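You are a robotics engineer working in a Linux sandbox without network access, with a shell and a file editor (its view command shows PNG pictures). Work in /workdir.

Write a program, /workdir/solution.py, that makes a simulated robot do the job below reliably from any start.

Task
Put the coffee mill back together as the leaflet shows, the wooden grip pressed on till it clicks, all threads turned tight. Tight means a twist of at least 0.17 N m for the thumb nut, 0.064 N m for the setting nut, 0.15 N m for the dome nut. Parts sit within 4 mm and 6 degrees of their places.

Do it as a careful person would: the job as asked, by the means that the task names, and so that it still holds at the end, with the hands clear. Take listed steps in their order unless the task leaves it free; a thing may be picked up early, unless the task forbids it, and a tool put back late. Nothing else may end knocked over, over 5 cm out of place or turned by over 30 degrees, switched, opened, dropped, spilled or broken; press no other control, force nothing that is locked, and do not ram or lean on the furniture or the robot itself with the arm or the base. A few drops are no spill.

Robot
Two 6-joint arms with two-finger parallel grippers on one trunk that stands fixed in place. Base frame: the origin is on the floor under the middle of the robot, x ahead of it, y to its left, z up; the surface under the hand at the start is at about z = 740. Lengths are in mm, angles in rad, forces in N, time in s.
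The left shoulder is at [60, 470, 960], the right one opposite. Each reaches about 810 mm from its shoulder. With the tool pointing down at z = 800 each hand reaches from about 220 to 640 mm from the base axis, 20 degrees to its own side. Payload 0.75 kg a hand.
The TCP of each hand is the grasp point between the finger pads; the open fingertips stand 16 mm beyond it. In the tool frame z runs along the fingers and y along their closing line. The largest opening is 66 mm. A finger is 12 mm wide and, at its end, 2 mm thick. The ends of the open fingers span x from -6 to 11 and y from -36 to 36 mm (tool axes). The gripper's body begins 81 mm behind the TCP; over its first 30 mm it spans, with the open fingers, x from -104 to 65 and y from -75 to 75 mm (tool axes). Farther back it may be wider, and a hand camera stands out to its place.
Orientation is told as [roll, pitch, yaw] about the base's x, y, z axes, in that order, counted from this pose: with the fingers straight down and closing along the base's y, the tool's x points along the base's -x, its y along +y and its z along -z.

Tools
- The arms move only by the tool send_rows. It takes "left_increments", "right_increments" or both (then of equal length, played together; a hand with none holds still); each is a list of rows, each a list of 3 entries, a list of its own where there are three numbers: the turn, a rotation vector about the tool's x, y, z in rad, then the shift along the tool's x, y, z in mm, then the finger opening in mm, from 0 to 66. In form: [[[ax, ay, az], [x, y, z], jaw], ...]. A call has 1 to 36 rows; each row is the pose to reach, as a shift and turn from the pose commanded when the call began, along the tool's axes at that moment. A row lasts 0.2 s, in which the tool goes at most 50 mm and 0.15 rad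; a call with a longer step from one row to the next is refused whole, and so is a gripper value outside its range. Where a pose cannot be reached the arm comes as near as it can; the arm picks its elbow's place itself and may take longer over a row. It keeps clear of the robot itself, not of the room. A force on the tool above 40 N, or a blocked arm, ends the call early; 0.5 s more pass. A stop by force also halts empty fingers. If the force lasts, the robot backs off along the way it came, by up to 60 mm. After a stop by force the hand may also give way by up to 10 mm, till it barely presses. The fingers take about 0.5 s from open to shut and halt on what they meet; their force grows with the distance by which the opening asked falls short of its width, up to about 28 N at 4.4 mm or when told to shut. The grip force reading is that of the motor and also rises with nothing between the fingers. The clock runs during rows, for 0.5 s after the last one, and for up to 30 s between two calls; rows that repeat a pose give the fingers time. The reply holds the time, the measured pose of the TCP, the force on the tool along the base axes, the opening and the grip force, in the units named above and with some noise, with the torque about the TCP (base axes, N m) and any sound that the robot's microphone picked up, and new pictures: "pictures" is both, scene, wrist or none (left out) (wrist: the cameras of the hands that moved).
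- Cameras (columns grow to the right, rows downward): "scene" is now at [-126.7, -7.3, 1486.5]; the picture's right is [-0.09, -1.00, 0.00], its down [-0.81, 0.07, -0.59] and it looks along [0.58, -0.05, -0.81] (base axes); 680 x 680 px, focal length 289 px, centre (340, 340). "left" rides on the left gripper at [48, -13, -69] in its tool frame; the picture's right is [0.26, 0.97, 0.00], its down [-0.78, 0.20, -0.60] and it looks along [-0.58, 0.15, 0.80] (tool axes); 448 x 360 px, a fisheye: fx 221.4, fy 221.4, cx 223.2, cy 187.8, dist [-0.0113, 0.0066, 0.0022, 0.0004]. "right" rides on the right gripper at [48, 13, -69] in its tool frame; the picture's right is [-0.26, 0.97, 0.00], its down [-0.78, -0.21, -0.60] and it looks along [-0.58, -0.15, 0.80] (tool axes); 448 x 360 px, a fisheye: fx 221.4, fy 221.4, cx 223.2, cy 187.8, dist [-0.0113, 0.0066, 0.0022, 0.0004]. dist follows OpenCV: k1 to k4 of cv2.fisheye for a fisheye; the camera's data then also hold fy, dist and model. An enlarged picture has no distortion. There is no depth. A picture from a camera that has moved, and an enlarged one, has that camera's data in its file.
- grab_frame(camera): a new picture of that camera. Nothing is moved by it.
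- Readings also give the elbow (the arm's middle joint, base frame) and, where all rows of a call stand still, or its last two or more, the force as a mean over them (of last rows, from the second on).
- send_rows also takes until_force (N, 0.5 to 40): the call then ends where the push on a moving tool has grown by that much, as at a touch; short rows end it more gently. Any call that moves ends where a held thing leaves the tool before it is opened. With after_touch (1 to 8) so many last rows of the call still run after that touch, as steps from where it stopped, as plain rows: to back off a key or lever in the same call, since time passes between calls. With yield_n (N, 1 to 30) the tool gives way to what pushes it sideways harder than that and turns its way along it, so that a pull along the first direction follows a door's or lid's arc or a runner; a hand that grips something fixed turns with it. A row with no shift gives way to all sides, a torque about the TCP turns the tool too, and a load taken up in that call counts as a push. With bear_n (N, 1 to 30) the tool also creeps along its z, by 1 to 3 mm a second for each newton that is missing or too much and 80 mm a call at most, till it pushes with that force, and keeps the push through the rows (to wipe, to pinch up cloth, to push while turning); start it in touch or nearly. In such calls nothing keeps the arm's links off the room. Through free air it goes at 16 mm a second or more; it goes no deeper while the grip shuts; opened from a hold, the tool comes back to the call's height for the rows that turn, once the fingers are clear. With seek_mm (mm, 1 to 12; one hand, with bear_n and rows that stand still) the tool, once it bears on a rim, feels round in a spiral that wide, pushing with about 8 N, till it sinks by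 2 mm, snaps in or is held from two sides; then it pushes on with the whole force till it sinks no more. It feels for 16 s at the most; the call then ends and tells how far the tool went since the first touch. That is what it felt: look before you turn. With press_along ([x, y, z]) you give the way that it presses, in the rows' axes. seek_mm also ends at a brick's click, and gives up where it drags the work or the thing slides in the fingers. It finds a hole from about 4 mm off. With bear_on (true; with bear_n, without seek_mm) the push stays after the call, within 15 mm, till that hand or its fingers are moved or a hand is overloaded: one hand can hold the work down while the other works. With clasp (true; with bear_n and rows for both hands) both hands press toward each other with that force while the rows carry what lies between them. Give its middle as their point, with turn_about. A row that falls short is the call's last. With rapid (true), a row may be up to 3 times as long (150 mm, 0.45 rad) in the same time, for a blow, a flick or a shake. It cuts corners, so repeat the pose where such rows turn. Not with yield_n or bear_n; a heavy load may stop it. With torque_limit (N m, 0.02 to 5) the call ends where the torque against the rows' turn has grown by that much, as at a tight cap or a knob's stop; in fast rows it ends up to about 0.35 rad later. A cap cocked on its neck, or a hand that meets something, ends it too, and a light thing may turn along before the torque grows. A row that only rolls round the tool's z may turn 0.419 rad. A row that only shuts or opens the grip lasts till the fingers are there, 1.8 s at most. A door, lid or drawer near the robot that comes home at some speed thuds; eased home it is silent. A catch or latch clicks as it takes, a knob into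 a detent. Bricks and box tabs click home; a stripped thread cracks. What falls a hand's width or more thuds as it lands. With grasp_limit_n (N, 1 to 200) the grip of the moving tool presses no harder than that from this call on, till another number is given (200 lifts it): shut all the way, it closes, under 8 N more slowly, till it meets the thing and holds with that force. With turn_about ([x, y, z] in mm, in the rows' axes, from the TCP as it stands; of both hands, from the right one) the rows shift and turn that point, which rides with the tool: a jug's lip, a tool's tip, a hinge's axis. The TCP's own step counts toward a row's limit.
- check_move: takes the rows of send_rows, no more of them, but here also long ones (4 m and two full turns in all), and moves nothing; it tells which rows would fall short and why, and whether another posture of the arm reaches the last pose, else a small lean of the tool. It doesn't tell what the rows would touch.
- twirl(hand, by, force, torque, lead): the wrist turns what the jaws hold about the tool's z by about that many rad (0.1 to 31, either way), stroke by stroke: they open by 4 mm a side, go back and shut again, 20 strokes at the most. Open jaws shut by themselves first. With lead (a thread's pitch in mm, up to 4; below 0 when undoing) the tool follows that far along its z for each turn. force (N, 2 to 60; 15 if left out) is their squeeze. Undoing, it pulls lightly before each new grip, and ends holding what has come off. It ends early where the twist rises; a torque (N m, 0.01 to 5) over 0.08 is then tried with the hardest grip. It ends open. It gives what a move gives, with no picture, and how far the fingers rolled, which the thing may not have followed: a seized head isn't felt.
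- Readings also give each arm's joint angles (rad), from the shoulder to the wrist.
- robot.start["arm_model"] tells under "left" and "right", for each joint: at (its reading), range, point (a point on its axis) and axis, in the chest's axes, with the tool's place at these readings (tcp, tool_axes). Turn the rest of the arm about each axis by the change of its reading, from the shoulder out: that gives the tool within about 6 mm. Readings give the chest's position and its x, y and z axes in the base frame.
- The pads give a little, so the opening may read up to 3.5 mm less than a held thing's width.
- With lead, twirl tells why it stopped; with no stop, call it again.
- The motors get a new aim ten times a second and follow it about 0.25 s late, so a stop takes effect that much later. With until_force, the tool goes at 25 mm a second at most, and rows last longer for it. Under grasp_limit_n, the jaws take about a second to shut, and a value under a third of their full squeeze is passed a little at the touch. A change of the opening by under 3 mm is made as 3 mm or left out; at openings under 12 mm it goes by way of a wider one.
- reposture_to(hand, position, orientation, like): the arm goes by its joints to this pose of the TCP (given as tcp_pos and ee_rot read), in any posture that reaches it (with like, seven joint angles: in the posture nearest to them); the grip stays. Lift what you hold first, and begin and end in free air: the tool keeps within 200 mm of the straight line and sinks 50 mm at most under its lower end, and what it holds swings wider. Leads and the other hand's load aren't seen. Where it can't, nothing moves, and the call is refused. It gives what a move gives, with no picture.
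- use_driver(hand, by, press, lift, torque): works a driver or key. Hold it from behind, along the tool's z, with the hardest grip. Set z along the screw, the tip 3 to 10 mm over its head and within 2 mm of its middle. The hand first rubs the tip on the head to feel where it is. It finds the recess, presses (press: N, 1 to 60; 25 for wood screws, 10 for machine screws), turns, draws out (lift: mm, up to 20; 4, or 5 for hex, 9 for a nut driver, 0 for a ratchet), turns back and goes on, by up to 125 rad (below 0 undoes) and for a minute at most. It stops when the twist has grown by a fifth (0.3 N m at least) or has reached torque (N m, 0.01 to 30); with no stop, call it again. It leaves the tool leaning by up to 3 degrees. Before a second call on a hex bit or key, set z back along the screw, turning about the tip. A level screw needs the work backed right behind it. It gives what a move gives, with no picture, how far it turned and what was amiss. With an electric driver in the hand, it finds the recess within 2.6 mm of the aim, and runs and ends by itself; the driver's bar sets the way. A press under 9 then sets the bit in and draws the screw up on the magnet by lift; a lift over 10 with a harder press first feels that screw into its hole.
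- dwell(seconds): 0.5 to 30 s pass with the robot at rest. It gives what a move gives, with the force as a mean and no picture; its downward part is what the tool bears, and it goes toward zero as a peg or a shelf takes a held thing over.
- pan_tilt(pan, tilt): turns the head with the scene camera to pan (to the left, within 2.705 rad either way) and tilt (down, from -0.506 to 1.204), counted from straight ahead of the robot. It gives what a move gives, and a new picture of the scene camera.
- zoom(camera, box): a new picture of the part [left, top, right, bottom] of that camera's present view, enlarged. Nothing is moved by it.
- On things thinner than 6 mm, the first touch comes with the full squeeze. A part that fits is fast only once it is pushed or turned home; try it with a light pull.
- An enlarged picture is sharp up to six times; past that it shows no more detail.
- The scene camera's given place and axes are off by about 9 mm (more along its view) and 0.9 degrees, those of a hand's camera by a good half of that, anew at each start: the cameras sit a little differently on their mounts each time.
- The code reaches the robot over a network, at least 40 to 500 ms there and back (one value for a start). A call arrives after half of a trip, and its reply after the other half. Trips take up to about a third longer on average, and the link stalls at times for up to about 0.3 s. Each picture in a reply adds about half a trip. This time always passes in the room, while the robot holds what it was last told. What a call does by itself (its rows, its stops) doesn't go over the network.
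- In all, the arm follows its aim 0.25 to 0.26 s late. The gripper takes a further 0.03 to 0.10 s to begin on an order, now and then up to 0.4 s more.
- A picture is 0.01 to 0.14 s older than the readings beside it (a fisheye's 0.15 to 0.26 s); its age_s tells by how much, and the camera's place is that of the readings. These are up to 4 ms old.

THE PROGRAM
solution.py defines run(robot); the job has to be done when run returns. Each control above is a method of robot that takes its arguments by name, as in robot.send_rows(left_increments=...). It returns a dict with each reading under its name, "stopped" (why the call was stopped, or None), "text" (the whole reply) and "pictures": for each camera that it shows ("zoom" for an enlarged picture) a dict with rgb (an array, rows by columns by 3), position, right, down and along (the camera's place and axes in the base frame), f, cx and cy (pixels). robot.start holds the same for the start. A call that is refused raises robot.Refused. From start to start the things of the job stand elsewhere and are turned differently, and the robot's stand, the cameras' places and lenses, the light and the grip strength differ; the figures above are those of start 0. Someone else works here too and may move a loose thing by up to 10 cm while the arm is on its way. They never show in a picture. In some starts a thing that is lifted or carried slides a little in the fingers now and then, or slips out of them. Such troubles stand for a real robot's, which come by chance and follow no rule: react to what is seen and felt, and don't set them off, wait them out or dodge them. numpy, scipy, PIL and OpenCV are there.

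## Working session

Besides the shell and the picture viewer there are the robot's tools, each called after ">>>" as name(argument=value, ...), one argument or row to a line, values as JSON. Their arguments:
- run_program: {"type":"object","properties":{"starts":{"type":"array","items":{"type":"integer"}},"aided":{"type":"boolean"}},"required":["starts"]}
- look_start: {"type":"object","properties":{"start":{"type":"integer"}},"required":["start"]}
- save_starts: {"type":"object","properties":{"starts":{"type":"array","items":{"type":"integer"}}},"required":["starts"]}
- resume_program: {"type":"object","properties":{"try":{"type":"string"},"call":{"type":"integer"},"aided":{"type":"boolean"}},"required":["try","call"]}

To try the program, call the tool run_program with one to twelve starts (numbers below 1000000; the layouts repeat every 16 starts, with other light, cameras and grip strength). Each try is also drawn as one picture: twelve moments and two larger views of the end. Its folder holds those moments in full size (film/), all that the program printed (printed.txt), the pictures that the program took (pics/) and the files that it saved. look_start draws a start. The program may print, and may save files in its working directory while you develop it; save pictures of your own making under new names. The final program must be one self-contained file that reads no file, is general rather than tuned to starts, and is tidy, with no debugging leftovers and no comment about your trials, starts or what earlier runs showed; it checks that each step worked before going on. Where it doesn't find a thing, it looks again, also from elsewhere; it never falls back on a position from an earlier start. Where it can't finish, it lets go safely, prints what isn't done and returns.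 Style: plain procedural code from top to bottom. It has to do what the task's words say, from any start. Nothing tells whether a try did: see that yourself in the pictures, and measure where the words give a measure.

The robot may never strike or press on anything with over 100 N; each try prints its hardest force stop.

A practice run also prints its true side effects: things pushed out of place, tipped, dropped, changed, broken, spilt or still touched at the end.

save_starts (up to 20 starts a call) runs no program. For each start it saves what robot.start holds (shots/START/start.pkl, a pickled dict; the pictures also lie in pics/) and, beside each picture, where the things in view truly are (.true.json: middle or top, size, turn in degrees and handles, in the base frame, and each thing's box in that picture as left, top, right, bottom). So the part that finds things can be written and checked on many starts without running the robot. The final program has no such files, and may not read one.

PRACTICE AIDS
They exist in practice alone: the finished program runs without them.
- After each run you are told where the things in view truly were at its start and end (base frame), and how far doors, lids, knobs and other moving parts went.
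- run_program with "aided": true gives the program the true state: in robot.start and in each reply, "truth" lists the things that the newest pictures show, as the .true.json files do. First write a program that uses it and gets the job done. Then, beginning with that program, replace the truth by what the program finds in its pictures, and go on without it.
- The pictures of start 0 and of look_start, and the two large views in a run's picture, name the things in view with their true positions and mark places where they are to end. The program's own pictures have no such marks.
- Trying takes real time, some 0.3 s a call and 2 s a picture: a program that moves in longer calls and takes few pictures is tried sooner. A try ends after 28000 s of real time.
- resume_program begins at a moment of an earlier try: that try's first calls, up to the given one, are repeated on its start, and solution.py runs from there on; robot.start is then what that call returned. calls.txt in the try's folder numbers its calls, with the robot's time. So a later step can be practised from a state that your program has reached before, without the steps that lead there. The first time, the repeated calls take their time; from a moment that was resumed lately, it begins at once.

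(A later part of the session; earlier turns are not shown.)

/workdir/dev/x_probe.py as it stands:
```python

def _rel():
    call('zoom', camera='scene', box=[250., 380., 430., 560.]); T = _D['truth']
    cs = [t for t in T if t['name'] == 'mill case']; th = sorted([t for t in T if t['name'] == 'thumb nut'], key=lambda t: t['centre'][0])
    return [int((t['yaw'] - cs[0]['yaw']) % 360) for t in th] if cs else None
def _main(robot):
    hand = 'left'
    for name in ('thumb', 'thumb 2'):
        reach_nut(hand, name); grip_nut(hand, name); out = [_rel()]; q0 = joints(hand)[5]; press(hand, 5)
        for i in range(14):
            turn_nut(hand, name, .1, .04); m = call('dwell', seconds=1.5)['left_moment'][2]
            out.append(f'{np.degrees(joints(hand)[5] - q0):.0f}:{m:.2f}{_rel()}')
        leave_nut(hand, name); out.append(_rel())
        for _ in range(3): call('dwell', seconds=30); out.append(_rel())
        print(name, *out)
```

```bash
cd /workdir && cat src/5_plan.py
```

```text
# ---------------------------------------------------------------- grips and ways

FINGER_BULK = [(16, -6, 11, 0, 2), (-27, -19, 24, 0, 23), (-50, -28, 32, 5, 31), (-80, -28, 32, 6, 33)]
FINGER_PLANES = [np.unique(ConvexHull(corners).equations.round(4), axis=0) for corners in finger_slices(FINGER_BULK)]
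BODY_BULK = [np.vstack([grid((-21, 21), (-75, 75), (-104, -80)), grid((-33, 33), (-25, 25), (-104, -80))]),
             grid((30, 65), (-29, 29), (-92, -65)), grid((-116, -20), (-24, 24), (-148, -96)),
             grid((-32, 32), (-32, 32), (-230, -100))]
BODY_CORNERS = np.vstack(BODY_BULK)
BODY_PLANES = [np.unique(ConvexHull(corners).equations.round(4), axis=0) for corners in BODY_BULK]
# The robot's own base plate, and a wall behind the parts that keeps the hands off the leaflet.
BOUNDS = np.vstack([grid((120, 150, 180), span(400, 8), (810, 830)),
                    [(730 + .15 * up, y, TABLE + up) for y in range(-560, -50, 12) for up in range(0, 360, 12)]])
ANY_TILT = (-90, 90)
MAKESHIFT = 200  # the cost of a grip that will only do for moving a part on the table
CRAMPED = 2000  # the cost of a grip for which the fingers have to nudge something aside
WORK = dict(spot=None,  # where the mill is put together
            reserved=[],  # the room kept for it till it is there
            strays=set(),  # parts that have to be looked for
            missed=[],  # poses in which the fingers failed to grip
            used=[])  # places at which parts have been put aside


def opening_for(width):
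    return min(66, max(width, 16) + 14)


def proper_grips(kind):
    """The ways to hold a part: the tool's pose in the part's frame, the width held and how much worse the grip is."""
    if kind == 'hopper':  # by its sloping wall
        wall = frame([0, -37.5, 24], turn([np.radians(27), 0, 0]))
        return [(wall @ aim([0, 0, 0], yaw, tilt) @ frame([-2, 0, -8]), 3, abs(tilt))
                for yaw in (0, 180) for tilt in (0, -20, 20)]
    spots = {  # x, y, height of the fingertips, directions of the tool, width
        'case': [(-52.9, y, z, (90, -90), 8) for y in (-12, 0, 12) for z in (66, 71)]
        + [(x, -49.7, z, (0,), 14.3) for x in (-12, 0) for z in (66, 71)],
        'board': [(41.2, 0, 1.5, (90, -90), 41.6), (0, 41.2, 1.5, (0, 180), 41.6)],
        'tray': [(-26, 0, 14, (0, 180), 56.8)],
        'ring': [(0, 0, 17, (0,), 52)],
        'spindle': [(0, 0, 82, (0,), 8)],
        'bridge': [(0, 0, -3, (90,), 18)],
        'thumb': [(0, 0, 2.5, (15,), 24.1)],
        'spacer': [(0, 0, 2.5, (0,), 16)],
        'setting': [(0, 0, 2, (0,), 32.3)],
        'crank': [(0, 0, 2, (78, 90, 102, -78, -90, -102), 19.2)],
        'collar': [(0, 0, 2, (0,), 18)],
        'dome': [(0, 0, 2, (22.5,), 23.3)],
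        'grip': [(0, 0, 19, (0,), 28)]}[kind]
    grips = []
    for x, y, low, yaws, width in spots:
        for tilt in (0, 12, 24, 35, 43, 50, 56, -12, -24, -35, -43, -50):
            height = low + 5 * np.cos(np.radians(tilt)) + 8.5 * abs(np.sin(np.radians(tilt)))
            pads = frame([0 if kind == 'dome' and not tilt else -2 - (tilt > 0), 0, -11])
            worse = max(tilt, -1.3 * tilt) + min(abs(x), abs(y))
            grips += [(aim([x, y, height], yaw, tilt) @ pads, width, worse) for yaw in yaws]
    return grips


def makeshift_grips(kind):
    """Ways to hold a part from any side, for when it has fallen or is hemmed in."""
    if kind == 'board':
        return [(flat(yaw=askew) @ grip, width + abs(askew) / 7.5, worse + MAKESHIFT + 5 * abs(askew))
                for grip, width, worse in proper_grips(kind) for askew in (-9, 9, -18, 18)]
    spots = {  # the place between the pads, the stance in which the closing line is level, its direction, the width
        'case': [((52.9, 0, 75), 0, 90, 8), ((0, 49.7, 75), 0, 0, 14.3)],
        'tray': [((0, 0, 18), 0, 0, 56.8)] + [((5, y, 24), 0, 0, 3.8) for y in (-26.5, 26.5)]
        + [((5, y, 15.6), 90, 0, 31.3) for y in (-23, 23)],
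        'ring': [((0, 0, 22), 0, 0, 52), ((0, 0, 9), 0, 0, 40.2)],
        'spindle': [((0, 0, 42), 0, 0, 8)],
        'hopper': [((0, 28.8, 3), 0, 0, 3), ((0, 0, 2), 0, 0, 60.8)],
        'bridge': [((0, y, 2.9), roll, 90, width) for y in span(40, 20) for roll, width in ((0, 18), (90, 5.8))],
        'thumb': [((0, 0, 8), 0, 0, 24.1)],
        'spacer': [((0, 0, 6), 0, 0, 16)],
        'setting': [((0, 0, 5), 0, 18, 32.3)],
        'crank': [((0, 0, 7), 0, 90, 19.2), ((0, 0, 6.9), 90, 90, 13.8), ((0, -80.2, 17), 0, 0, 6.4)]
        + [((0, y, 2.6), roll, 90, width) for y in (-30, -52) for roll, width in ((0, 10.8), (90, 5.3))],
        'collar': [((0, 0, 4), 0, 0, 18)],
        'dome': [((0, 0, 6), 0, 0, 23.3)],
        'grip': [((0, 0, 27), 0, 0, 28), ((0, 0, 9), 0, 0, 17.8)]}[kind]
    return [(frame(place, stance(kind, roll)[:3, :3].T) @ aim([0, 0, 0], yaw + about, tilt) @ frame([-2, 0, -11]),
             width, MAKESHIFT + norm(place - DOTS[kind].mean(0)))
            for place, roll, yaw, width in spots for about in all_round(1 + (kind in (*SYMMETRY, 'hopper')))
            for tilt in all_round(36)]


# Grips come in families, whose members differ only by a turn that the part's shape doesn't show.
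GRIPS = {kind: [([flat(yaw=yaw) @ grip for yaw in all_round({**SYMMETRY, **FLATS}.get(kind, 24))], width, worse)
                for grip, width, worse in proper_grips(kind) + makeshift_grips(kind)] for kind in TINTS}


def obstacles(*apart_from):
    """Dots on all that stands in the way. The loose spindle counts as upright, as a part that goes on will make it."""
    poses = dict(THINGS, spindle=seat_of('spindle')) if 'spindle' in BUILT else THINGS
    dots = [dots_of(name, pose) for name, pose in poses.items() if name not in apart_from]
    return np.vstack([BOUNDS, *WORK['reserved'], *dots])


def gaps(pose, opening, dots):
    """How far the dots stay from the gripper's body and from its fingers."""
    dots = apply(inv(pose), dots)
    dots = dots[(np.abs(dots - [-25, 0, -105]) < [115, 100, 145]).all(1)]
    beside = np.c_[dots[:, 0], np.abs(dots[:, 1]) - opening / 2, dots[:, 2]]
    return [min((planes[:, :3] @ near.T + planes[:, 3:]).max(0).min(initial=25) for planes in bulk)
            for near, bulk in ((dots, BODY_PLANES), (beside, FINGER_PLANES))]


def strain(hand, pose, rise=0):
    """How awkward a pose is for the arm; infinite where it can't reach it, or rise from it."""
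    angles = np.array([angles_for(hand, pose), angles_for(hand, raised(pose, rise))])
    if (angles < LOWEST).any() or (angles > HIGHEST).any():
        return np.inf
    _, shoulder, elbow, forearm, _, wrist = angles[0]
    return (1000 * max(0, shoulder - 1.34) + 60 * max(0, .75 - elbow) + 200 * max(0, .6 - angles[:, 2].min())
            + 10 * abs(forearm) + 3 * abs(wrist))


def sunk(pose, opening):
    """How far the fingertips would reach into the table."""
    return max(0, TABLE + .5 - apply(pose, grid((-2, 9), (-opening / 2, opening / 2), [16]))[:, 2].min())


def holds(name, pose, wanted, leaving=False):
    """For each wanted hand and family of grips that can hold a part in a pose: the least cost and its grip."""
    kind, dots, own = kind_of(name), obstacles(name), dots_of(name, pose)
    dots = dots[norm(dots[:, :2] - pose[:2, 3], axis=1) < 230]
    rise = ENTRIES[kind][1] + 8 if own[:, 2].min() > TABLE + 50 else 60
    best = {}
    for hand, family in wanted:
        grips, width, _ = GRIPS[kind][family]
        for grip in grips:
            there, opening = pose @ grip, opening_for(width)
            headroom = (BODY_CORNERS @ there[2, :3]).min() + there[2, 3] - TABLE
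            if headroom < 1.5 or sunk(there, opening) > 6 + 8 * leaving:
                continue
            cost = strain(hand, there, rise) + 100 * abs(there[2, 1]) + 10 * sunk(there, opening)
            if cost >= best.get((hand, family), [np.inf])[0]:
                continue
            body, fingers = np.min([gaps(raised(there, up), opening - 6 * leaving, dots) for up in (0, 30)], 0)
            own_body, own_fingers = np.min([gaps(raised(there, up), opening, own) for up in (0, 8)], 0)
            room = min(body, fingers + 2, 2 * own_body, headroom)
            if min(body, 2 * own_body) < 1.5 or own_fingers < -.5 or leaving and room < 1.5:
                continue
            cost += (200 / room if room > 1.5 else CRAMPED + 100 * (1.5 - room)) + 60 * (own_fingers < .8)
            cost += 300 * sum(norm(change_to(there, miss) * [1, 1, 1, 40, 40, 40]) < 14 for miss in WORK['missed'])
            if cost < best.get((hand, family), [np.inf])[0]:
                best[hand, family] = cost, grip
    return best


def any_hold(name):
    return [(hand, family) for hand in ARMS for family in range(len(GRIPS[kind_of(name)]))]


def final_holds(name, goal, tilts):
    """The proper grips with which a part can be left at its goal, with the tool's tilt within limits."""
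    families = [family for family, (grips, _, worse) in enumerate(GRIPS[kind_of(name)]) if worse < MAKESHIFT
                and tilts[0] - 3 < -np.degrees(np.arcsin((goal @ grips[0])[2, 0])) < tilts[1] + 3]
    return holds(name, goal, [(hand, family) for hand in ARMS for family in families], True)


def best_carry(name, taking, leaving, goal):
    """The best of the holds that do for both taking and leaving: cost, hand, grip, width and the part's end pose."""
    plans = [(np.inf,)]
    for hand, family in sorted(taking.keys() & leaving.keys()):
        (cost, grip), (more, last_grip) = taking[hand, family], leaving[hand, family]
        _, width, worse = GRIPS[kind_of(name)][family]
        plans.append((cost + more + worse, hand, grip, width, goal @ last_grip @ inv(grip)))
    return min(plans, key=lambda plan: plan[0])


def lifted(hand, angles, height):
    """The joint angles with the tool brought up to a height, and drawn in where the arm is too short for that."""
    pose = true_pose(hand, angles)
    if pose[2, 3] > height - 5:
        return angles
    for inward in range(0, 120, 10):
        step = [*unit(SHOULDERS[hand][:2] - pose[:2, 3]) * inward, height - pose[2, 3]]
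        angles = angles_for(hand, frame(step) @ pose)
        if angles[2] > .55:
            break
    return np.clip(angles, LOWEST - .2, HIGHEST + [0, 0, 0, .2, 0, .2])


def room_along(hand, corners, dots):
    """The least room that the hand and its load have on a way, apart from near its ends."""
    arm = ARMS[hand]
    poses = [true_pose(hand, angles) for a, b in zip(corners, corners[1:])
             for angles in np.linspace(a, b, 2 + int(np.abs(b - a) @ [22, 22, 14, 7, 7, 3]))]
    tree, room = cKDTree(dots), 25
    for pose in poses:
        here = min(gaps(pose, arm['width'] if arm['held'] else arm['jaw'], dots))
        if arm['held']:
            load = dots_of(arm['held'], pose @ inv(arm['grip']))
            load = load[::len(load) // 400 + 1]
            here = min(here, tree.query(load, distance_upper_bound=25)[0].min(), load[:, 2].min() - TABLE)
        from_end = min(norm(change_to(pose, end) * [1, 1, 1, 60, 60, 60]) for end in (poses[0], poses[-1]))
        room = min(room, here + max(0, 20 - from_end / 4))
    return room


def travel(hand, pose, speed=36):
    """Goes to a pose by the lowest way that clears everything."""
    arm = ARMS[hand]
    if arm['held'] != 'case':
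        arm['bias'] = np.zeros(6)
    start, end, dots, ways = arm['goal'], angles_for(hand, pose), obstacles(arm['held'])[::3], []
    for height in np.arange(min(pose[2, 3], tool(hand)[2, 3], 1000), 1070, 30):
        corners = [start, lifted(hand, start, height), lifted(hand, end, height), end]
        ways.append((room_along(hand, corners, dots), corners))
        if ways[-1][0] > 19:
            break
    corners = max(ways, key=lambda way: way[0])[1]
    follow(hand, [angles for a, b in zip(corners, corners[1:]) if a is not b
                  for angles in path_between(hand, a, b, speed, False)])


def park(*hands):
    for hand in hands:
        pose = aim([340, 390 * np.sign(SHOULDERS[hand][1]), 1020], 0)
        if norm(tool(hand)[:3, 3] - pose[:3, 3]) > 30 and not ARMS[hand]['barring']:
            travel(hand, pose)


def other(hand):
    return 'left' if hand == 'right' else 'right'


def hover_over(place, height):
    """Brings an open hand to a height over a place, or higher if there is no room there.

    Yields that hand twice: with its camera on one side of the place, and on the other.
    """
    dots, ways = obstacles()[::2], [(np.inf, None, ())]
    for more, yaw, tilt in grid((0, 40, 80, 130), all_round(12), (0, 24, 43)):
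        poses = [aim(place, yaw, tilt) @ flat(0, 0, -height - more, about) for about in (-65, 65)]
        if min(min(gaps(pose, 66, dots)) for pose in poses) > 18:
            ways += [(max(strain(hand, pose) for pose in poses) + tilt + 2 * more, hand, poses) for hand in ARMS]
    _, hand, poses = min(ways, key=lambda way: way[0])
    for pose in poses:
        park(other(hand))
        ARMS[hand]['jaw'] = 66
        travel(hand, pose)
        yield hand
```

```bash
cd /workdir && cat src/4_arm.py
```

```text
# ---------------------------------------------------------------- the arms

SHOULDERS = {'left': np.array([60., 470, 960]), 'right': np.array([60., -470, 960])}
UPPER_ARM, FOREARM, HAND = 305.85, 300.0, 199.7
LOWEST, HIGHEST = np.array([-3, -1.2, .4, -2.2, .35, -2.6]), np.array([3, 1.41, 2.7, 2.2, 2.1, 2.6])
GIVE = np.array([5, 5, 5, 30, 30, 30]) / 1000  # rad for each N m
DOWN = np.diag([-1., 1, -1])
ROBOT = {}  # the link to the robot and its latest readings
ARMS = {hand: dict(errors=np.zeros(9),  # of the six joint readings and of the shoulder's place
                   mount=np.eye(4),  # how the hand's camera is off its given place
                   command=None,  # the joint angles last commanded
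                   goal=None,  # the joint angles that they were to bring about
                   way=np.zeros(6),  # the direction in which each joint last went, against its friction
                   bias=np.zeros(6),  # what else each joint trails by, as under a load
                   held=None,  # the name of the part in the fingers
                   grip=None,  # the tool's pose in that part's frame
                   origin=None,  # where that part was taken from
                   jaw=66.0, width=0.0, barring=False) for hand in SHOULDERS}


class Mishap(Exception):
    """A step didn't go as planned."""


def succeeds(action, *arguments):
    try:
        action(*arguments)
    except Mishap as mishap:
        print(f'Setback: {mishap}.')
        return False
    return True


def call(control, **arguments):
    try:
        reply = getattr(ROBOT['link'], control)(**arguments)
    except ROBOT['link'].Refused as refusal:
        raise Mishap(f'{control} was refused: {refusal}') from None
    if 'left_tcp_pos' in reply:
        ROBOT['now'] = reply
    return reply


def reading(hand, what):
    return ROBOT['now'][f'{hand}_{what}']


def aim(place, yaw, tilt=0):
    """The tool's pose with the fingers tilted from straight down toward the direction yaw (degrees)."""
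    return frame(place, turn([0, 0, np.radians(yaw)]) @ turn([0, -np.radians(tilt), 0]) @ DOWN)


def chain(hand, angles):
    """A point on each joint's axis, the axes, and the tool's pose."""
    axes, axis_list = np.eye(3), []
    for angle, about in zip(angles, (2, 1, 1, 2, 1, 2)):
        axis_list.append(axes[:, about])
        axes = axes @ turn(np.eye(3)[about] * angle)
    shoulder = SHOULDERS[hand]
    elbow = shoulder + UPPER_ARM * turn(axis_list[1] * angles[1])[:, 2]
    wrist = elbow + FOREARM * axis_list[3]
    points = np.array([shoulder, shoulder, elbow, wrist, wrist, wrist])
    return points, np.array(axis_list), frame(wrist + HAND * axes[:, 2], axes)


def forward(hand, angles):
    return chain(hand, angles)[2]


def inverse(hand, pose):
    wrist = pose[:3, 3] - HAND * pose[:3, 2] - SHOULDERS[hand]
    elbow = np.arccos(min(1, (wrist @ wrist - UPPER_ARM ** 2 - FOREARM ** 2) / (2 * UPPER_ARM * FOREARM)))
    swing = np.arctan2(wrist[1], wrist[0])
    lean = np.arccos(wrist[2] / norm(wrist)) - np.arctan2(FOREARM * np.sin(elbow), UPPER_ARM + FOREARM * np.cos(elbow))
    rest = (turn([0, 0, swing]) @ turn([0, lean + elbow, 0])).T @ pose[:3, :3]
    return np.array([swing, lean, elbow, np.arctan2(rest[1, 2], rest[0, 2]), np.arccos(np.clip(rest[2, 2], -1, 1)),
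                     np.arctan2(rest[2, 1], -rest[2, 0])])


def true_pose(hand, angles, errors=None):
    errors = ARMS[hand]['errors'] if errors is None else errors
    return frame(errors[6:]) @ forward(hand, angles + errors[:6])


def angles_for(hand, pose):
    errors = ARMS[hand]['errors']
    return inverse(hand, frame(-errors[6:]) @ pose) - errors[:6]


def read_pose(hand):
    return frame(reading(hand, 'tcp_pos'), Rotation.from_euler('xyz', reading(hand, 'ee_rot')).as_matrix() @ DOWN)


def joints(hand):
    return inverse(hand, read_pose(hand))


def tool(hand):
    return true_pose(hand, joints(hand))


def weight_on(hand, angles):
    """The torques that the links' weight puts on the joints."""
    points, axes, pose = chain(hand, angles)
    weight = np.zeros(6)
    for mass, middle, borne_by in ((.8, points[1:3].mean(0), 2), (.9, points[2:4].mean(0), 3),
                                   (.9, apply(pose, [-12, 0, -115]), 6)):
        weight[:borne_by] += (axes * np.cross(middle - points, [0, 0, -.00981 * mass])).sum(1)[:borne_by]
    return weight


def lag(hand, angles):
    """How far the soft joints trail their command: by friction, by the links' weight and by the load."""
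    weight = weight_on(hand, angles)
    friction = ARMS[hand]['way'] * [4, 3 + 1.25 * abs(weight[1]), 8, 2.6, 2.1, 5]
    return (friction - weight * [0, 2.45, 2.75, 10, 6, 0]) / 1000 + ARMS[hand]['bias']


def learn_lag(hand):
    """Takes what the arm now trails by as what it will trail by on its further way."""
    arm = ARMS[hand]
    arm['goal'] = joints(hand)
    arm['bias'] += arm['command'] - arm['goal'] - lag(hand, arm['goal'])


def anchor(hand):
    """Commands the present pose outright, so that the rows that follow start from a known command."""
    arm = ARMS[hand]
    arm.update(goal=joints(hand), way=np.zeros(6), bias=np.zeros(6))
    command = arm['goal'] + lag(hand, arm['goal'])
    pose = forward(hand, command)
    call('reposture_to', hand=hand, position=pose[:3, 3].tolist(), like=reading(hand, 'joint angles'),
         orientation=Rotation.from_matrix(pose[:3, :3] @ DOWN).as_euler('xyz').tolist())
    arm['command'] = command


def lost_load(hand):
    return ARMS[hand]['held'] and reading(hand, 'width') < .4 * ARMS[hand]['width'] - .5


def send(hand, commands, **options):
    """Sends one row for each set of joint angles. Tells whether the torque limit among the options ended the call."""
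    arm = ARMS[hand]
    for first in range(0, len(commands), 36):
        start = inv(forward(hand, arm['command']))
        steps = [change_to(start @ forward(hand, angles), np.eye(4)) for angles in commands[first:first + 36]]
        rows = [[step[3:].tolist(), step[:3].tolist(), float(arm['jaw'])] for step in steps]
        reply = call('send_rows', **{f'{hand}_increments': rows}, **options)
        arm['command'] = commands[first:first + 36][-1]
        if reply['stopped'] or 'out of reach' in reply['text']:
            arm['command'] = joints(hand)
            anchor(hand)
        if reply['stopped']:
            if 'torque' not in reply['stopped']:
                raise Mishap(reply['stopped'])
            return True
    if lost_load(hand):
        raise Mishap(f'the {arm["held"]} left the fingers')
    return False


def wait_till_still(hand):
    for _ in range(12):
        before = joints(hand)
        call('dwell', seconds=.5)
        if np.abs(joints(hand) - before).max() < .004:
            return


def follow(hand, path, settle=True):
    """Leads the joints through a list of angles. To settle, the command ends where friction keeps them still."""
    arm, commands = ARMS[hand], []
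    for angles in path:
        arm['way'] = np.clip(arm['way'] + (angles - arm['goal']) / .002, -1, 1)
        arm['goal'] = angles
        commands.append(angles + lag(hand, angles))
    if settle:
        arm['way'] = np.zeros(6)
        commands += [commands[-1], arm['goal'] + lag(hand, arm['goal'])]
    send(hand, commands)
    if np.abs(joints(hand) - arm['goal']).max() > .03:
        wait_till_still(hand)


def path_between(hand, start, end, speed, straight):
    """Joint angles, row by row, that ease from start to end at no more than speed mm a row."""
    first = forward(hand, start)
    change = change_to(forward(hand, end), first)

    def on_the_way(share):
        return inverse(hand, nudged(first, share * change)) if straight else start + share * (end - start)

    poses = [forward(hand, on_the_way(share)) for share in np.linspace(0, 1, 9)]
    steps = np.array([change_to(b, a) for a, b in zip(poses, poses[1:])])
    rows = max(norm(steps[:, :3], axis=1).max() / speed, norm(steps[:, 3:], axis=1).max() / min(.12, speed / 170),
               np.abs(end - start).max() / 8 / .16)
    count = int(np.ceil(4 * np.pi * rows + .01))
    return [on_the_way((1 - np.cos(np.pi * (i + 1) / count)) / 2) for i in range(count)]


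def move(hand, pose, speed=8, settle=True):
    follow(hand, path_between(hand, ARMS[hand]['goal'], angles_for(hand, pose), speed, True), settle)


def move_exactly(hand, pose, speed=8):
    move(hand, pose, speed)
    if np.abs(pose[:3, 3] - tool(hand)[:3, 3]).max() > 1.5:
        learn_lag(hand)
        move(hand, pose, 5)


def trim(hand, pose):
    """Brings the fingertips onto their line by the wrist alone, whose joints stick the least."""
    for _ in range(3):
        miss = apply(inv(tool(hand)) @ pose, [0, 0, 10])[:2]
        if norm(miss) < .7:
            return
        _, axes, now = chain(hand, joints(hand))
        change = np.linalg.solve((HAND + 10) * (np.cross(axes[3:5], now[:3, 2]) @ now[:3, :2]).T, miss)
        send(hand, [ARMS[hand]['command'] + np.r_[0, 0, 0, change, 0]])
        ARMS[hand]['goal'] = joints(hand)


def shift(hand, by, rows=1):
    """Shifts the command as it stands; against something solid that makes about 0.6 N for each mm."""
    start = forward(hand, ARMS[hand]['command'])
    send(hand, [inverse(hand, frame(np.multiply(by, (i + 1) / rows)) @ start) for i in range(rows)])
    ARMS[hand]['goal'] = joints(hand)


def roll(hand, angle, rate=.4, **options):
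    """Turns the wrist, clockwise as seen from behind the tool."""
    count = int(abs(angle) / rate) + 1
    start = ARMS[hand]['command']
    stopped = send(hand, [start + np.eye(6)[5] * angle * (i + 1) / count for i in range(count)], **options)
    ARMS[hand]['goal'] = joints(hand)
    return stopped


def set_jaw(hand, opening):
    ARMS[hand]['jaw'] = min(66, opening)
    send(hand, [ARMS[hand]['command']] * 2)
    return reading(hand, 'width')


def press(hand, force):
    """Bears straight down on what the tool touches, by straining the soft joints as that force does."""
    arm = ARMS[hand]
    points, axes, pose = chain(hand, joints(hand))
    give = GIVE * (axes * np.cross(pose[:3, 3] - points, [0, 0, -force / 1000])).sum(1)
    arm.update(goal=joints(hand), way=np.zeros(6), bias=np.zeros(6))
    send(hand, np.linspace(arm['command'], arm['goal'] + lag(hand, arm['goal']) + give, 4)[1:])


def glide(hand, pose, depth, point, step=1.2, force=4.0):
    """Sinks in small steps till the tool is depth below the pose, keeping a point of the tool on its line.

    Gives False where something bears the tool with the force before it gets there.
    """
    outward = turn([0, 0, joints(hand)[0]])
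    free, least, before, push = [], np.inf, np.inf, 3
    for count in range(90):
        out, aside, above = (apply(tool(hand), point) - apply(pose, point)) @ outward
        if above < -depth:
            return True
        least = min(least, above + step * count)
        late = above + step * count - least
        if late < 2 and len(free) < 8:
            free.append(reading(hand, 'force')[2])
        if late > 1.5 * force + 10 or late > force + 2.5 and reading(hand, 'force')[2] > np.median(free) + force:
            break
        least += .1
        push = min(6, push + .7) if abs(aside) > 1 and abs(aside - before) < .25 else 3  # the shoulder sticks
        before, wound = aside, 500 * (ARMS[hand]['command'][0] - joints(hand)[0])
        shift(hand, outward @ [np.clip(-.3 * out, -.2, .2) * step,
                               -.6 * aside - push * np.clip(aside / .6, -1, 1) - wound, -step])
    return False
```

```bash
cd /workdir && ls runs | sed 's/_start.*//' | sort -u | tr '\n' ' '; echo; for f in runs/0[4-6]*/log.txt; do grep -H -i "MISHAP" $f | grep -i "left the tool" | cut -c1-170; done
```

```text
002 004 005 006 007 008 009 010 011 012 013 014 015 016 017 018 019 020 021 022 023 024 025 026 027 028 029 030 031 032 033 034 035 036 037 038 039 040 041 042 043 044 045 046 047 048 049 050 051 052 053 054 055 056 057 058 059 060 061 062 063 064 065 066 067 068 tmp 
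runs/045_start5/log.txt:[69 117s] MISHAP stopped in row 13 (left hand): the held thing left the tool; the commanded pose is now the measured one
runs/045_start7/log.txt:[939 1671s] MISHAP stopped in row 3 (left hand): the held thing left the tool; the commanded pose is now the measured one
runs/046_start1/log.txt:[688 1010s] MISHAP stopped in row 3 (left hand): the held thing left the tool; the commanded pose is now the measured one
runs/046_start5/log.txt:[522 786s] MISHAP stopped in row 5 (left hand): the held thing left the tool; the commanded pose is now the measured one
runs/048_start24/log.txt:[1135 1603s] MISHAP stopped in row 8 (right hand): the held thing left the tool; the commanded pose is now the measured one
runs/048_start27/log.txt:[98 169s] MISHAP stopped in row 6 (right hand): the held thing left the tool; the commanded pose is now the measured one
runs/048_start27/log.txt:[123 210s] MISHAP stopped in row 10 (right hand): the held thing left the tool; the commanded pose is now the measured one
runs/048_start30/log.txt:[205 378s] MISHAP stopped in row 6 (right hand): the held thing left the tool; the commanded pose is now the measured one
runs/049_start3/log.txt:[74 164s] MISHAP stopped in row 19 (right hand): the held thing left the tool; the commanded pose is now the measured one
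runs/050_start22/log.txt:[107 197s] MISHAP stopped in row 8 (left hand): the held thing left the tool; the commanded pose is now the measured one
runs/050_start22/log.txt:[495 770s] MISHAP stopped in row 9 (left hand): the held thing left the tool; the commanded pose is now the measured one
runs/050_start30/log.txt:[390 676s] MISHAP stopped in row 9 (right hand): the held thing left the tool; the commanded pose is now the measured one
runs/050_start33/log.txt:[103 170s] MISHAP stopped in row 4 (right hand): the held thing left the tool; the commanded pose is now the measured one
runs/050_start34/log.txt:[1385 1715s] MISHAP stopped in row 7 (left hand): the held thing left the tool; the commanded pose is now the measured one
runs/050_start37/log.txt:[140 284s] MISHAP stopped in row 9 (left hand): the held thing left the tool; the commanded pose is now the measured one
runs/050_start37/log.txt:[409 757s] MISHAP stopped in row 8 (right hand): the held thing left the tool; the commanded pose is now the measured one
runs/051_start11/log.txt:[132 250s] MISHAP stopped in row 5 (right hand): the held thing left the tool; the commanded pose is now the measured one
runs/051_start11/log.txt:[622 1201s] MISHAP stopped in row 7 (left hand): the held thing left the tool; the commanded pose is now the measured one
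runs/051_start12/log.txt:[71 112s] MISHAP stopped in row 6 (left hand): the held thing left the tool; the commanded pose is now the measured one
runs/051_start12/log.txt:[96 161s] MISHAP stopped in row 6 (left hand): the held thing left the tool; the commanded pose is now the measured one
runs/051_start12/log.txt:[190 324s] MISHAP stopped in row 34 (left hand): the held thing left the tool; the commanded pose is now the measured one
runs/051_start12/log.txt:<run_path>.Mishap: stopped in row 34 (left hand): the held thing left the tool; the commanded pose is now the measured one
runs/051_start12/log.txt:[248 427s] MISHAP stopped in row 7 (left hand): the held thing left the tool; the commanded pose is now the measured one
runs/051_start12/log.txt:[375 621s] MISHAP stopped in row 9 (right hand): the held thing left the tool; the commanded pose is now the measured one
runs/051_start12/log.txt:[454 734s] MISHAP stopped in row 9 (right hand): the held thing left the tool; the commanded pose is now the measured one
runs/051_start12/log.txt:[601 945s] MISHAP stopped in row 6 (left hand): the held thing left the tool; the commanded pose is now the measured one
runs/053_start22/log.txt:[114 215s] MISHAP stopped in row 4 (left hand): the held thing left the tool; the commanded pose is now the measured one
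runs/053_start22/log.txt:[1351 2083s] MISHAP stopped in row 6 (right hand): the held thing left the tool; the commanded pose is now the measured one
runs/053_start30/log.txt:[223 421s] MISHAP stopped in row 9 (right hand): the held thing left the tool; the commanded pose is now the measured one
runs/054_start34/log.txt:[1326 1920s] MISHAP stopped in row 3 (left hand): the held thing left the tool; the commanded pose is now the measured one
runs/055_start11/log.txt:[97 185s] MISHAP stopped in row 8 (left hand): the held thing left the tool; the commanded pose is now the measured one
runs/055_start11/log.txt:[1446 2290s] MISHAP stopped in row 1 (left hand): the held thing left the tool; the commanded pose is now the measured one
runs/055_start3/log.txt:[580 1096s] MISHAP stopped in row 6 (left hand): the held thing left the tool; the commanded pose is now the measured one
runs/055_start6/log.txt:[504 622s] MISHAP stopped in row 4 (left hand): the held thing left the tool; the commanded pose is now the measured one
runs/055_start8/log.txt:[103 188s] MISHAP stopped in row 6 (left hand): the held thing left the tool; the commanded pose is now the measured one
runs/056_start8/log.txt:[566 777s] MISHAP stopped in row 1 (left hand): the held thing left the tool; the commanded pose is now the measured one
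runs/057_start43/log.txt:[1022 1284s] MISHAP stopped in row 3 (left hand): the held thing left the tool; the commanded pose is now the measured one
runs/057_start50/log.txt:[454 626s] MISHAP stopped in row 9 (left hand): the held thing left the tool; the commanded pose is now the measured one
runs/057_start52/log.txt:[178 294s] MISHAP stopped in row 7 (left hand): the held thing left the tool; the commanded pose is now the measured one
runs/057_start60/log.txt:[600 1142s] MISHAP stopped in row 9 (right hand): the held thing left the tool; the commanded pose is now the measured one
runs/057_start60/log.txt:[861 1657s] MISHAP stopped in row 1 (right hand): the held thing left the tool; the commanded pose is now the measured one
runs/057_start60/log.txt:[1035 1991s] MISHAP stopped in row 5 (right hand): the held thing left the tool; the commanded pose is now the measured one
runs/057_start60/log.txt:[1753 3489s] MISHAP stopped in row 5 (right hand): the held thing left the tool; the commanded pose is now the measured one
runs/058_start16/log.txt:[112 219s] MISHAP stopped in row 5 (left hand): the held thing left the tool; the commanded pose is now the measured one
runs/058_start20/log.txt:[168 280s] MISHAP stopped in row 8 (left hand): the held thing left the tool; the commanded pose is now the measured one
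runs/058_start21/log.txt:[361 521s] MISHAP stopped in row 9 (right hand): the held thing left the tool; the commanded pose is now the measured one
runs/058_start23/log.txt:[97 162s] MISHAP stopped in row 28 (right hand): the held thing left the tool; the commanded pose is now the measured one
runs/058_start52/log.txt:[109 199s] MISHAP stopped in row 6 (left hand): the held thing left the tool; the commanded pose is now the measured one
runs/060_start23/log.txt:[201 333s] MISHAP stopped in row 14 (left hand): the held thing left the tool; the commanded pose is now the measured one
runs/067_start121/log.txt:[1474 1937s] MISHAP stopped in row 6 (right hand): the held thing left the tool; the commanded pose is now the measured one
runs/067_start121/log.txt:[1543 2089s] MISHAP stopped in row 5 (left hand): the held thing left the tool; the commanded pose is now the measured one
```

```bash
cd /workdir && cat /tmp/x_probe.py; cat mk.py; cat src/9_dev.py
```

```text
def run(robot):
    ROBOT.update(link=robot, now=robot.start)
    np.set_printoptions(precision=2, suppress=True, linewidth=200)
    print(robot.start['text'][:400])
    print('q', joints('right'), 'tcp', reading('right', 'tcp_pos'), reading('right', 'ee_rot'), 'F', reading('right', 'force'), reading('right', 'moment'), reading('right', 'width'))
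    r = robot.grab_frame(camera='scene')
    for t in r.get('truth', []):
        if t['name'] in ('mill case', 'red hopper', 'burr ring'): print(t['name'], t['centre'], t['yaw'], t.get('tilt'))
    robot.zoom(camera='scene', box=[330, 220, 460, 350])
#!/usr/bin/env python3
"""mk.py final | mk.py [last] [run first] [extra.py]"""
import sys,glob,base64,pickle,py_compile
src=''.join(open(f).read() for f in sorted(glob.glob('/workdir/src/[0-8]*.py')))
A=[a for a in sys.argv[1:] if not a.endswith('.py')]
if A[:1]!=['final']:
    last=int(A[0]) if A else 99; first=0; st=''
    if len(A)>1:
        first=int(A[2]); raw=open(f'/workdir/runs/{A[1]}/state{first}.pkl','rb').read(); st=base64.b64encode(raw).decode(); print('resume',A[1],'call',pickle.loads(raw)['n'])
    src+=open('/workdir/src/9_dev.py').read()+f'_FIRST,_LAST,_STATE={first},{last},"{st}"\n'+''.join(open(a).read() for a in sys.argv[1:] if a.endswith('.py'))
open('/workdir/solution.py','w').write(src); py_compile.compile('/workdir/solution.py',doraise=True); print(len(src.split('\n')),'lines')

# ================================================================ development hook
import time as _time, pickle as _pickle, base64 as _b64, traceback as _tb, resource as _res
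np.set_printoptions(precision=1, suppress=True, linewidth=220)
cv2.setNumThreads(1)
_N = {'mill case': 'case', 'grounds tray': 'tray', 'top board': 'board', 'burr ring': 'ring', 'burr spindle': 'spindle', 'red hopper': 'hopper', 'iron bridge': 'bridge', 'white spacer': 'spacer', 'mill crank': 'crank', 'brass collar': 'collar', 'thumb nut': 'thumb', 'setting nut': 'setting', 'dome nut': 'dome', 'wooden grip': 'grip'}
_D = dict(n=0, truth=[], log=[], view=None, fit=None, pic=None)
_G = globals()
def _p(*a): print(f"[{_D['n']} {ROBOT['now'].get('t', 0):.0f}s]", *a, file=_D['f'], flush=True)
def _wrap(name):
    def deco(f):
        if name in _G:
            old = _G[name]; _G[name] = lambda *a, **k: f(old, *a, **k)
    return deco
def _desc(T): return f"{T[:3,3]} az{(np.degrees(np.arctan2(T[1,1],T[0,1]))+90)%360-180:.0f}/t{-np.degrees(np.arcsin(T[2,0])):.0f}"
def _err(name, pose=None):
    pose = THINGS[name] if pose is None else pose; k = kind_of(name); V = SHAPES[k]['corners']
    c = apply(pose, (V.min(0) + V.max(0)) / 2); T = [t for t in _D['truth'] if _N.get(t['name']) == k]
    if not T: return f'{name} {pose[:3,3]} y{yaw_of(pose):.1f} t{tilt_of(pose):.1f}'
    t = min(T, key=lambda t: norm(c - t['centre'])); m = 360 / {**SYMMETRY, **FLATS}.get(k, 1e9)
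    return f"{name} {pose[:3,3]} y{yaw_of(pose):.0f} ERR{c - t['centre']} dy{(yaw_of(pose) - t['yaw'] - 90 + m / 2) % m - m / 2:.1f} t{tilt_of(pose):.1f}/{t.get('tilt')}"
@_wrap('call')
def _(old, control, **k):
    r = old(control, **k); _D['n'] += 1
    if r.get('pictures'): _D['truth'] = r.get('truth') or []
    _D['log'].append((_D['n'], control, {'k': list(k)} | {a: b for a, b in r.items() if a not in ('pictures', 'text') and (a != 'truth' or r.get('pictures'))}))
    news = [l for l in r['text'].split('\n') if l and not l.startswith(('left', 'right', 'chest', 'head', 't:', 'stops so', 'picture')) or 'reach' in l]
    if news and control not in ('zoom', 'grab_frame', 'pan_tilt') or r.get('stopped'): _p('NEWS', control, str(news)[:300])
    return r
@_wrap('fit')
def _(old, views, pieces, *a):
    old(views, pieces, *a); _D['fit'] = views, pieces
def _draw(tag, which=-1):
    if not _D['fit']: return
    views, pieces = _D['fit']; view = views[which]
    keep = {k: v for k, v in view.items() if k in ('f', 'centre', 'dist', 'size')}
    names = {id(s): k for k, s in SHAPES.items()}; names.update({id(FINGERS[s]): f'F{s}' for s in FINGERS}); names.update({id(FINGERTIPS[s]): f'T{s}' for s in FINGERS})
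    pk = lambda shapes: [(names[id(s)], o) for s, o in shapes]
    _pickle.dump(dict(keep, n=view.get('n'), rig=view['rig']['pose'], mount=view['mount'], screens=pk(view['screens']), truth=_D['truth'], before=_D.get('before'),
                      pieces=[dict(t, shapes=pk(t['shapes'])) for t in view.get('shows', pieces)]), open(f"v{_D['n']:04d}_{tag.replace(' ', '')}.pkl", 'wb'))
def _state():
    strip = lambda v: {k: x for k, x in v.items() if k in ('f', 'centre', 'dist', 'size', 'mount')}
    return _pickle.dumps(dict(TURNS=TURNS, PLAY=PLAY, THINGS=THINGS, BUILT=BUILT, WORK=WORK, n=_D['n'], ARMS={h: {k: strip(v) if k == 'lens' else v for k, v in a.items()} for h, a in ARMS.items()},
                              SCENE={k: strip(v) if k == 'view' else v for k, v in SCENE.items()}, now={k: v for k, v in ROBOT['now'].items() if k.startswith(('left', 'right'))}))
@_wrap('view_of')
def _(old, *a):
    _D['before'] = _state(); return dict(old(*a), n=_D['n'])
@_wrap('search')
def _(old, views, name, *a, **k):
    r = old(views, name, *a, **k)
    if not k: _p('search', name, f'{r[0]:.2f}', None if r[1] is None else _err(name, r[1]))
    return r
@_wrap('search_any_way_up')
def _(old, views, name, *a, **k):
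    r = old(views, name, *a, **k); _p('SEARCH', len(views), len(a), f'{r[0]:.2f}', name if r[1] is None else _err(name, r[1]))
    if a and r[1] is not None:
        for i, v in enumerate(views): _D['fit'] = [v], [part(name, (1, 1, 1, 1, 1, 1), r[1])]; _draw(f'sea{i}_' + name)
    return r
@_wrap('match')
def _(old, *a):
    r = old(*a); _D.setdefault('M', []).append(r); return r
@_wrap('recognise')
def _(old, views, name):
    _D['M'] = []; r = old(views, name); M = _D['M']; n = len(M) // 4; L = [(M[k + i], M[k + n + i]) for k in (0, 2 * n) for i in range(n)]
    L.sort(key=lambda p: -evidence(p[0]) - evidence(p[1]))
    _p('EXAMINE', r, _err(name), '|', ' '.join(f"{tilt_of(a['pose']):.0f}:{evidence(a):.0f}+{evidence(b):.0f}" for a, b in L[:5]))
    for i, v in enumerate(views): _D['fit'] = [v], [part(name, (1, 1, 1, 1, 1, 1))]; _draw(f'exa{i}_' + name)
    return r
@_wrap('find_mount')
def _(old, hand):
    try: old(hand)
    finally: _p('mount', hand, change_to(ARMS[hand]['mount'], np.eye(4)) * [1, 1, 1, 57, 57, 57], f"{_D['fit'][0][0]['rig']['score']:.2f}"); _draw('mount', 0)
@_wrap('place_view')
def _(old, hand, view):
    r = old(hand, view); g = view['rig']; _p('place_view', hand, r, f"{g['score']:.2f}/{g['seen']}", change_to(g['pose'], g['guess']) * [1, 1, 1, 57, 57, 57]); _draw('cal'); return r
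@_wrap('solve_errors')
def _(old, hand, views):
    old(hand, views); _D['res' + hand] = np.array([change_to(v['rig']['pose'], true_pose(hand, v['joints'])) * [1, 1, 1, 57, 57, 57] for v in views])
@_wrap('calibrate')
def _(old, views):
    old(views)
    for h in ARMS: _p('errors', h, np.degrees(ARMS[h]['errors'][:6]), ARMS[h]['errors'][6:], 'rms', (_D['res' + h] ** 2).mean(0) ** .5 * [1, 1, 1, 10, 10, 10], len(_D['res' + h]))
    _draw('scene', 1)
    if _D['truth']: call('grab_frame', camera='scene')
    for n in THINGS: _p('  ', _err(n))
@_wrap('locate')
def _(old, hand, name, *a):
    before = THINGS[name]; r = old(hand, name, *a); t = _D['fit'][1][0]
    _p('locate', hand, r, f"{t['score']:.2f}/{t['seen']}", 'moved', change_to(t['pose'], before)[:3], _err(name, t['pose'])); _draw('loc_' + name); return r
@_wrap('locate_load')
def _(old, hand):
    arm = ARMS[hand]; name = arm['held']
    try: return old(hand)
    finally:
        t = _D['fit'][1][0]; _p('load', f"{t['score']:.2f}/{t['seen']}", change_to(t['pose'], frame([3, 0, 9])) * [1, 1, 1, 57, 57, 57], _err(name, tool(hand) @ inv(arm['grip']))); _draw('load_' + name)
@_wrap('locate_mill')
def _(old, view, *a, **k):
    before = THINGS['case']; r = None
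    try: r = old(view, *a, **k); return r
    finally:
        _p('mill', change_to(THINGS['case'], before) * [1, 1, 1, 57, 57, 57], ' '.join(f"{n[:3]} {t['score']:.2f}/{t['seen']}" for n, t in r.items()) if r else _D['fit'][1][0]['score']); _draw('mill')
        for n in dict.fromkeys(['case', *(['spindle'] if 'spindle' in BUILT else []), *BUILT[-1:], *(a[0] if a else [])]): _p('   .', _err(n))
@_wrap('take')
def _(old, hand, name, grip, width):
    try: old(hand, name, grip, width)
    finally: _p('take', hand, name, _desc(tool(hand)), 'miss', change_to(inv(THINGS[name] @ grip) @ tool(hand), np.eye(4)) * [1, 1, 1, 57, 57, 57], 'w', reading(hand, 'width'))
@_wrap('let_go')
def _(old, hand, *a):
    _p('let_go', _desc(tool(hand)), 'w', reading(hand, 'width')); old(hand, *a)
@_wrap('send')
def _(old, hand, *a, **k):
    r = old(hand, *a, **k); _D['log'][-1][2].update(hand=hand, cmd=ARMS[hand]['command'].copy(), q=joints(hand)); return r
@_wrap('grip_nut')
def _(old, hand, name, *a):
    r = old(hand, name, *a); _p('grip_nut', f'h={r:.2f}', 'miss', change_to(tool(hand), nut_grip(hand, name, *a)) * [1, 1, 1, 57, 57, 57], 'w', reading(hand, 'width')); return r
@_wrap('turn_nut')
def _(old, hand, name, *a, **k):
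    T = tool(hand); r = old(hand, name, *a, **k); _p('turn', r, f'q6 {joints(hand)[5]:.2f}', tool(hand)[:3, 3] - T[:3, 3], 'Mz', reading(hand, 'moment')[2], 'Fz', reading(hand, 'force')[2], 'w', reading(hand, 'width')); return r
@_wrap('twist')
def _(old, hand):
    r = old(hand); _p('twist', f'{r:.3f}', [e[2][hand + '_moment'][2] for e in _D['log'][-4:]]); return r
@_wrap('centre_camera')
def _(old, hand, *a):
    m = ARMS[hand]['mount']; old(hand, *a); _p('centre', (ARMS[hand]['mount'] - m)[:3, 3])
@_wrap('locate_crank')
def _(old, hand, *a):
    try: return old(hand, *a)
    finally: t = _D['fit'][1][0]; _p('crank', f"{t['score']:.2f}/{t['seen']}", change_to(t['pose'], t['guess']) * [1, 1, 1, 57, 57, 57], _err('crank', t['pose'])); _draw('crank')
@_wrap('vantage')
def _(old, hand, pose, marks):
    r = old(hand, pose, marks); _p('vantage', (r - pose)[:3, 3], _desc(r)); return r
@_wrap('put_aside')
def _(old, name, *a):
    _p('put_aside', name); old(name, *a)
@_wrap('shift')
def _(old, hand, *a, **k):
    old(hand, *a, **k)
    if 'trace' in _D: _D['trace'].append((tool(hand), reading(hand, 'force')[2]))
@_wrap('glide')
def _(old, hand, pose, depth, point, *a, **k):
    _D['trace'] = [(tool(hand), reading(hand, 'force')[2])]; r = None
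    try: r = old(hand, pose, depth, point, *a, **k); return r
    finally:
        E = np.array([np.r_[apply(T, point) - apply(pose, point), f] for T, f in _D.pop('trace')])[-14:].T
        _p('glide', r, depth, *(['\n     x', E[0], '\n     y', E[1], '\n     z', E[2], '\n     F', E[3]] if not r else ['at0', E[:3, np.abs(E[2]).argmin()], 'end', E[:, -1]]))
_oi = Mishap.__init__
def _mi(self, *a):
    _oi(self, *a); _p('MISHAP', *a); _D['mis'] = _D.get('mis', 0) + 1
    if _D['mis'] > 9: raise RuntimeError(a)
Mishap.__init__ = _mi
def _step(i, title, f):
    def g(*a):
        _D.setdefault(f's{i}', None) or _D.update({f's{i}': open(f'state{i}.pkl', 'wb').write(_state())}); _p(f'======== step {i} {title} cpu {_time.process_time():.0f}'); return f(*a)
    return g
_run = run
def run(robot):
    _D['f'] = open('log.txt', 'w'); ROBOT.update(link=robot, now=robot.start)
    STEPS[:] = [(t, _step(i, t, f), *a) for i, (t, f, *a) in enumerate(STEPS)][_FIRST:_LAST + 1]
    if _STATE:
        S = _pickle.loads(_b64.b64decode(_STATE)); TURNS.update(S['TURNS']); PLAY.update(S['PLAY']); THINGS.update(S['THINGS']); BUILT[:] = S['BUILT']; WORK.update(S['WORK']); SCENE.update(S['SCENE']); _D['n'] = S['n']
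        for h in ARMS: ARMS[h].update(S['ARMS'][h])
        for k, v in S['now'].items(): robot.start.setdefault(k, v)
    try: _G.get('_main', _run)(robot)
    except Exception: print(_tb.format_exc()[-100 if _D.get('mis', 0) > 9 else -700:])
    _pickle.dump(_D['log'], open('calls.pkl', 'wb')); open(f'state{_LAST + 1}.pkl', 'wb').write(_state())
    print('calls', _D['n'], 'cpu', round(_time.process_time()), 'MB', _res.getrusage(0).ru_maxrss // 1024)
```

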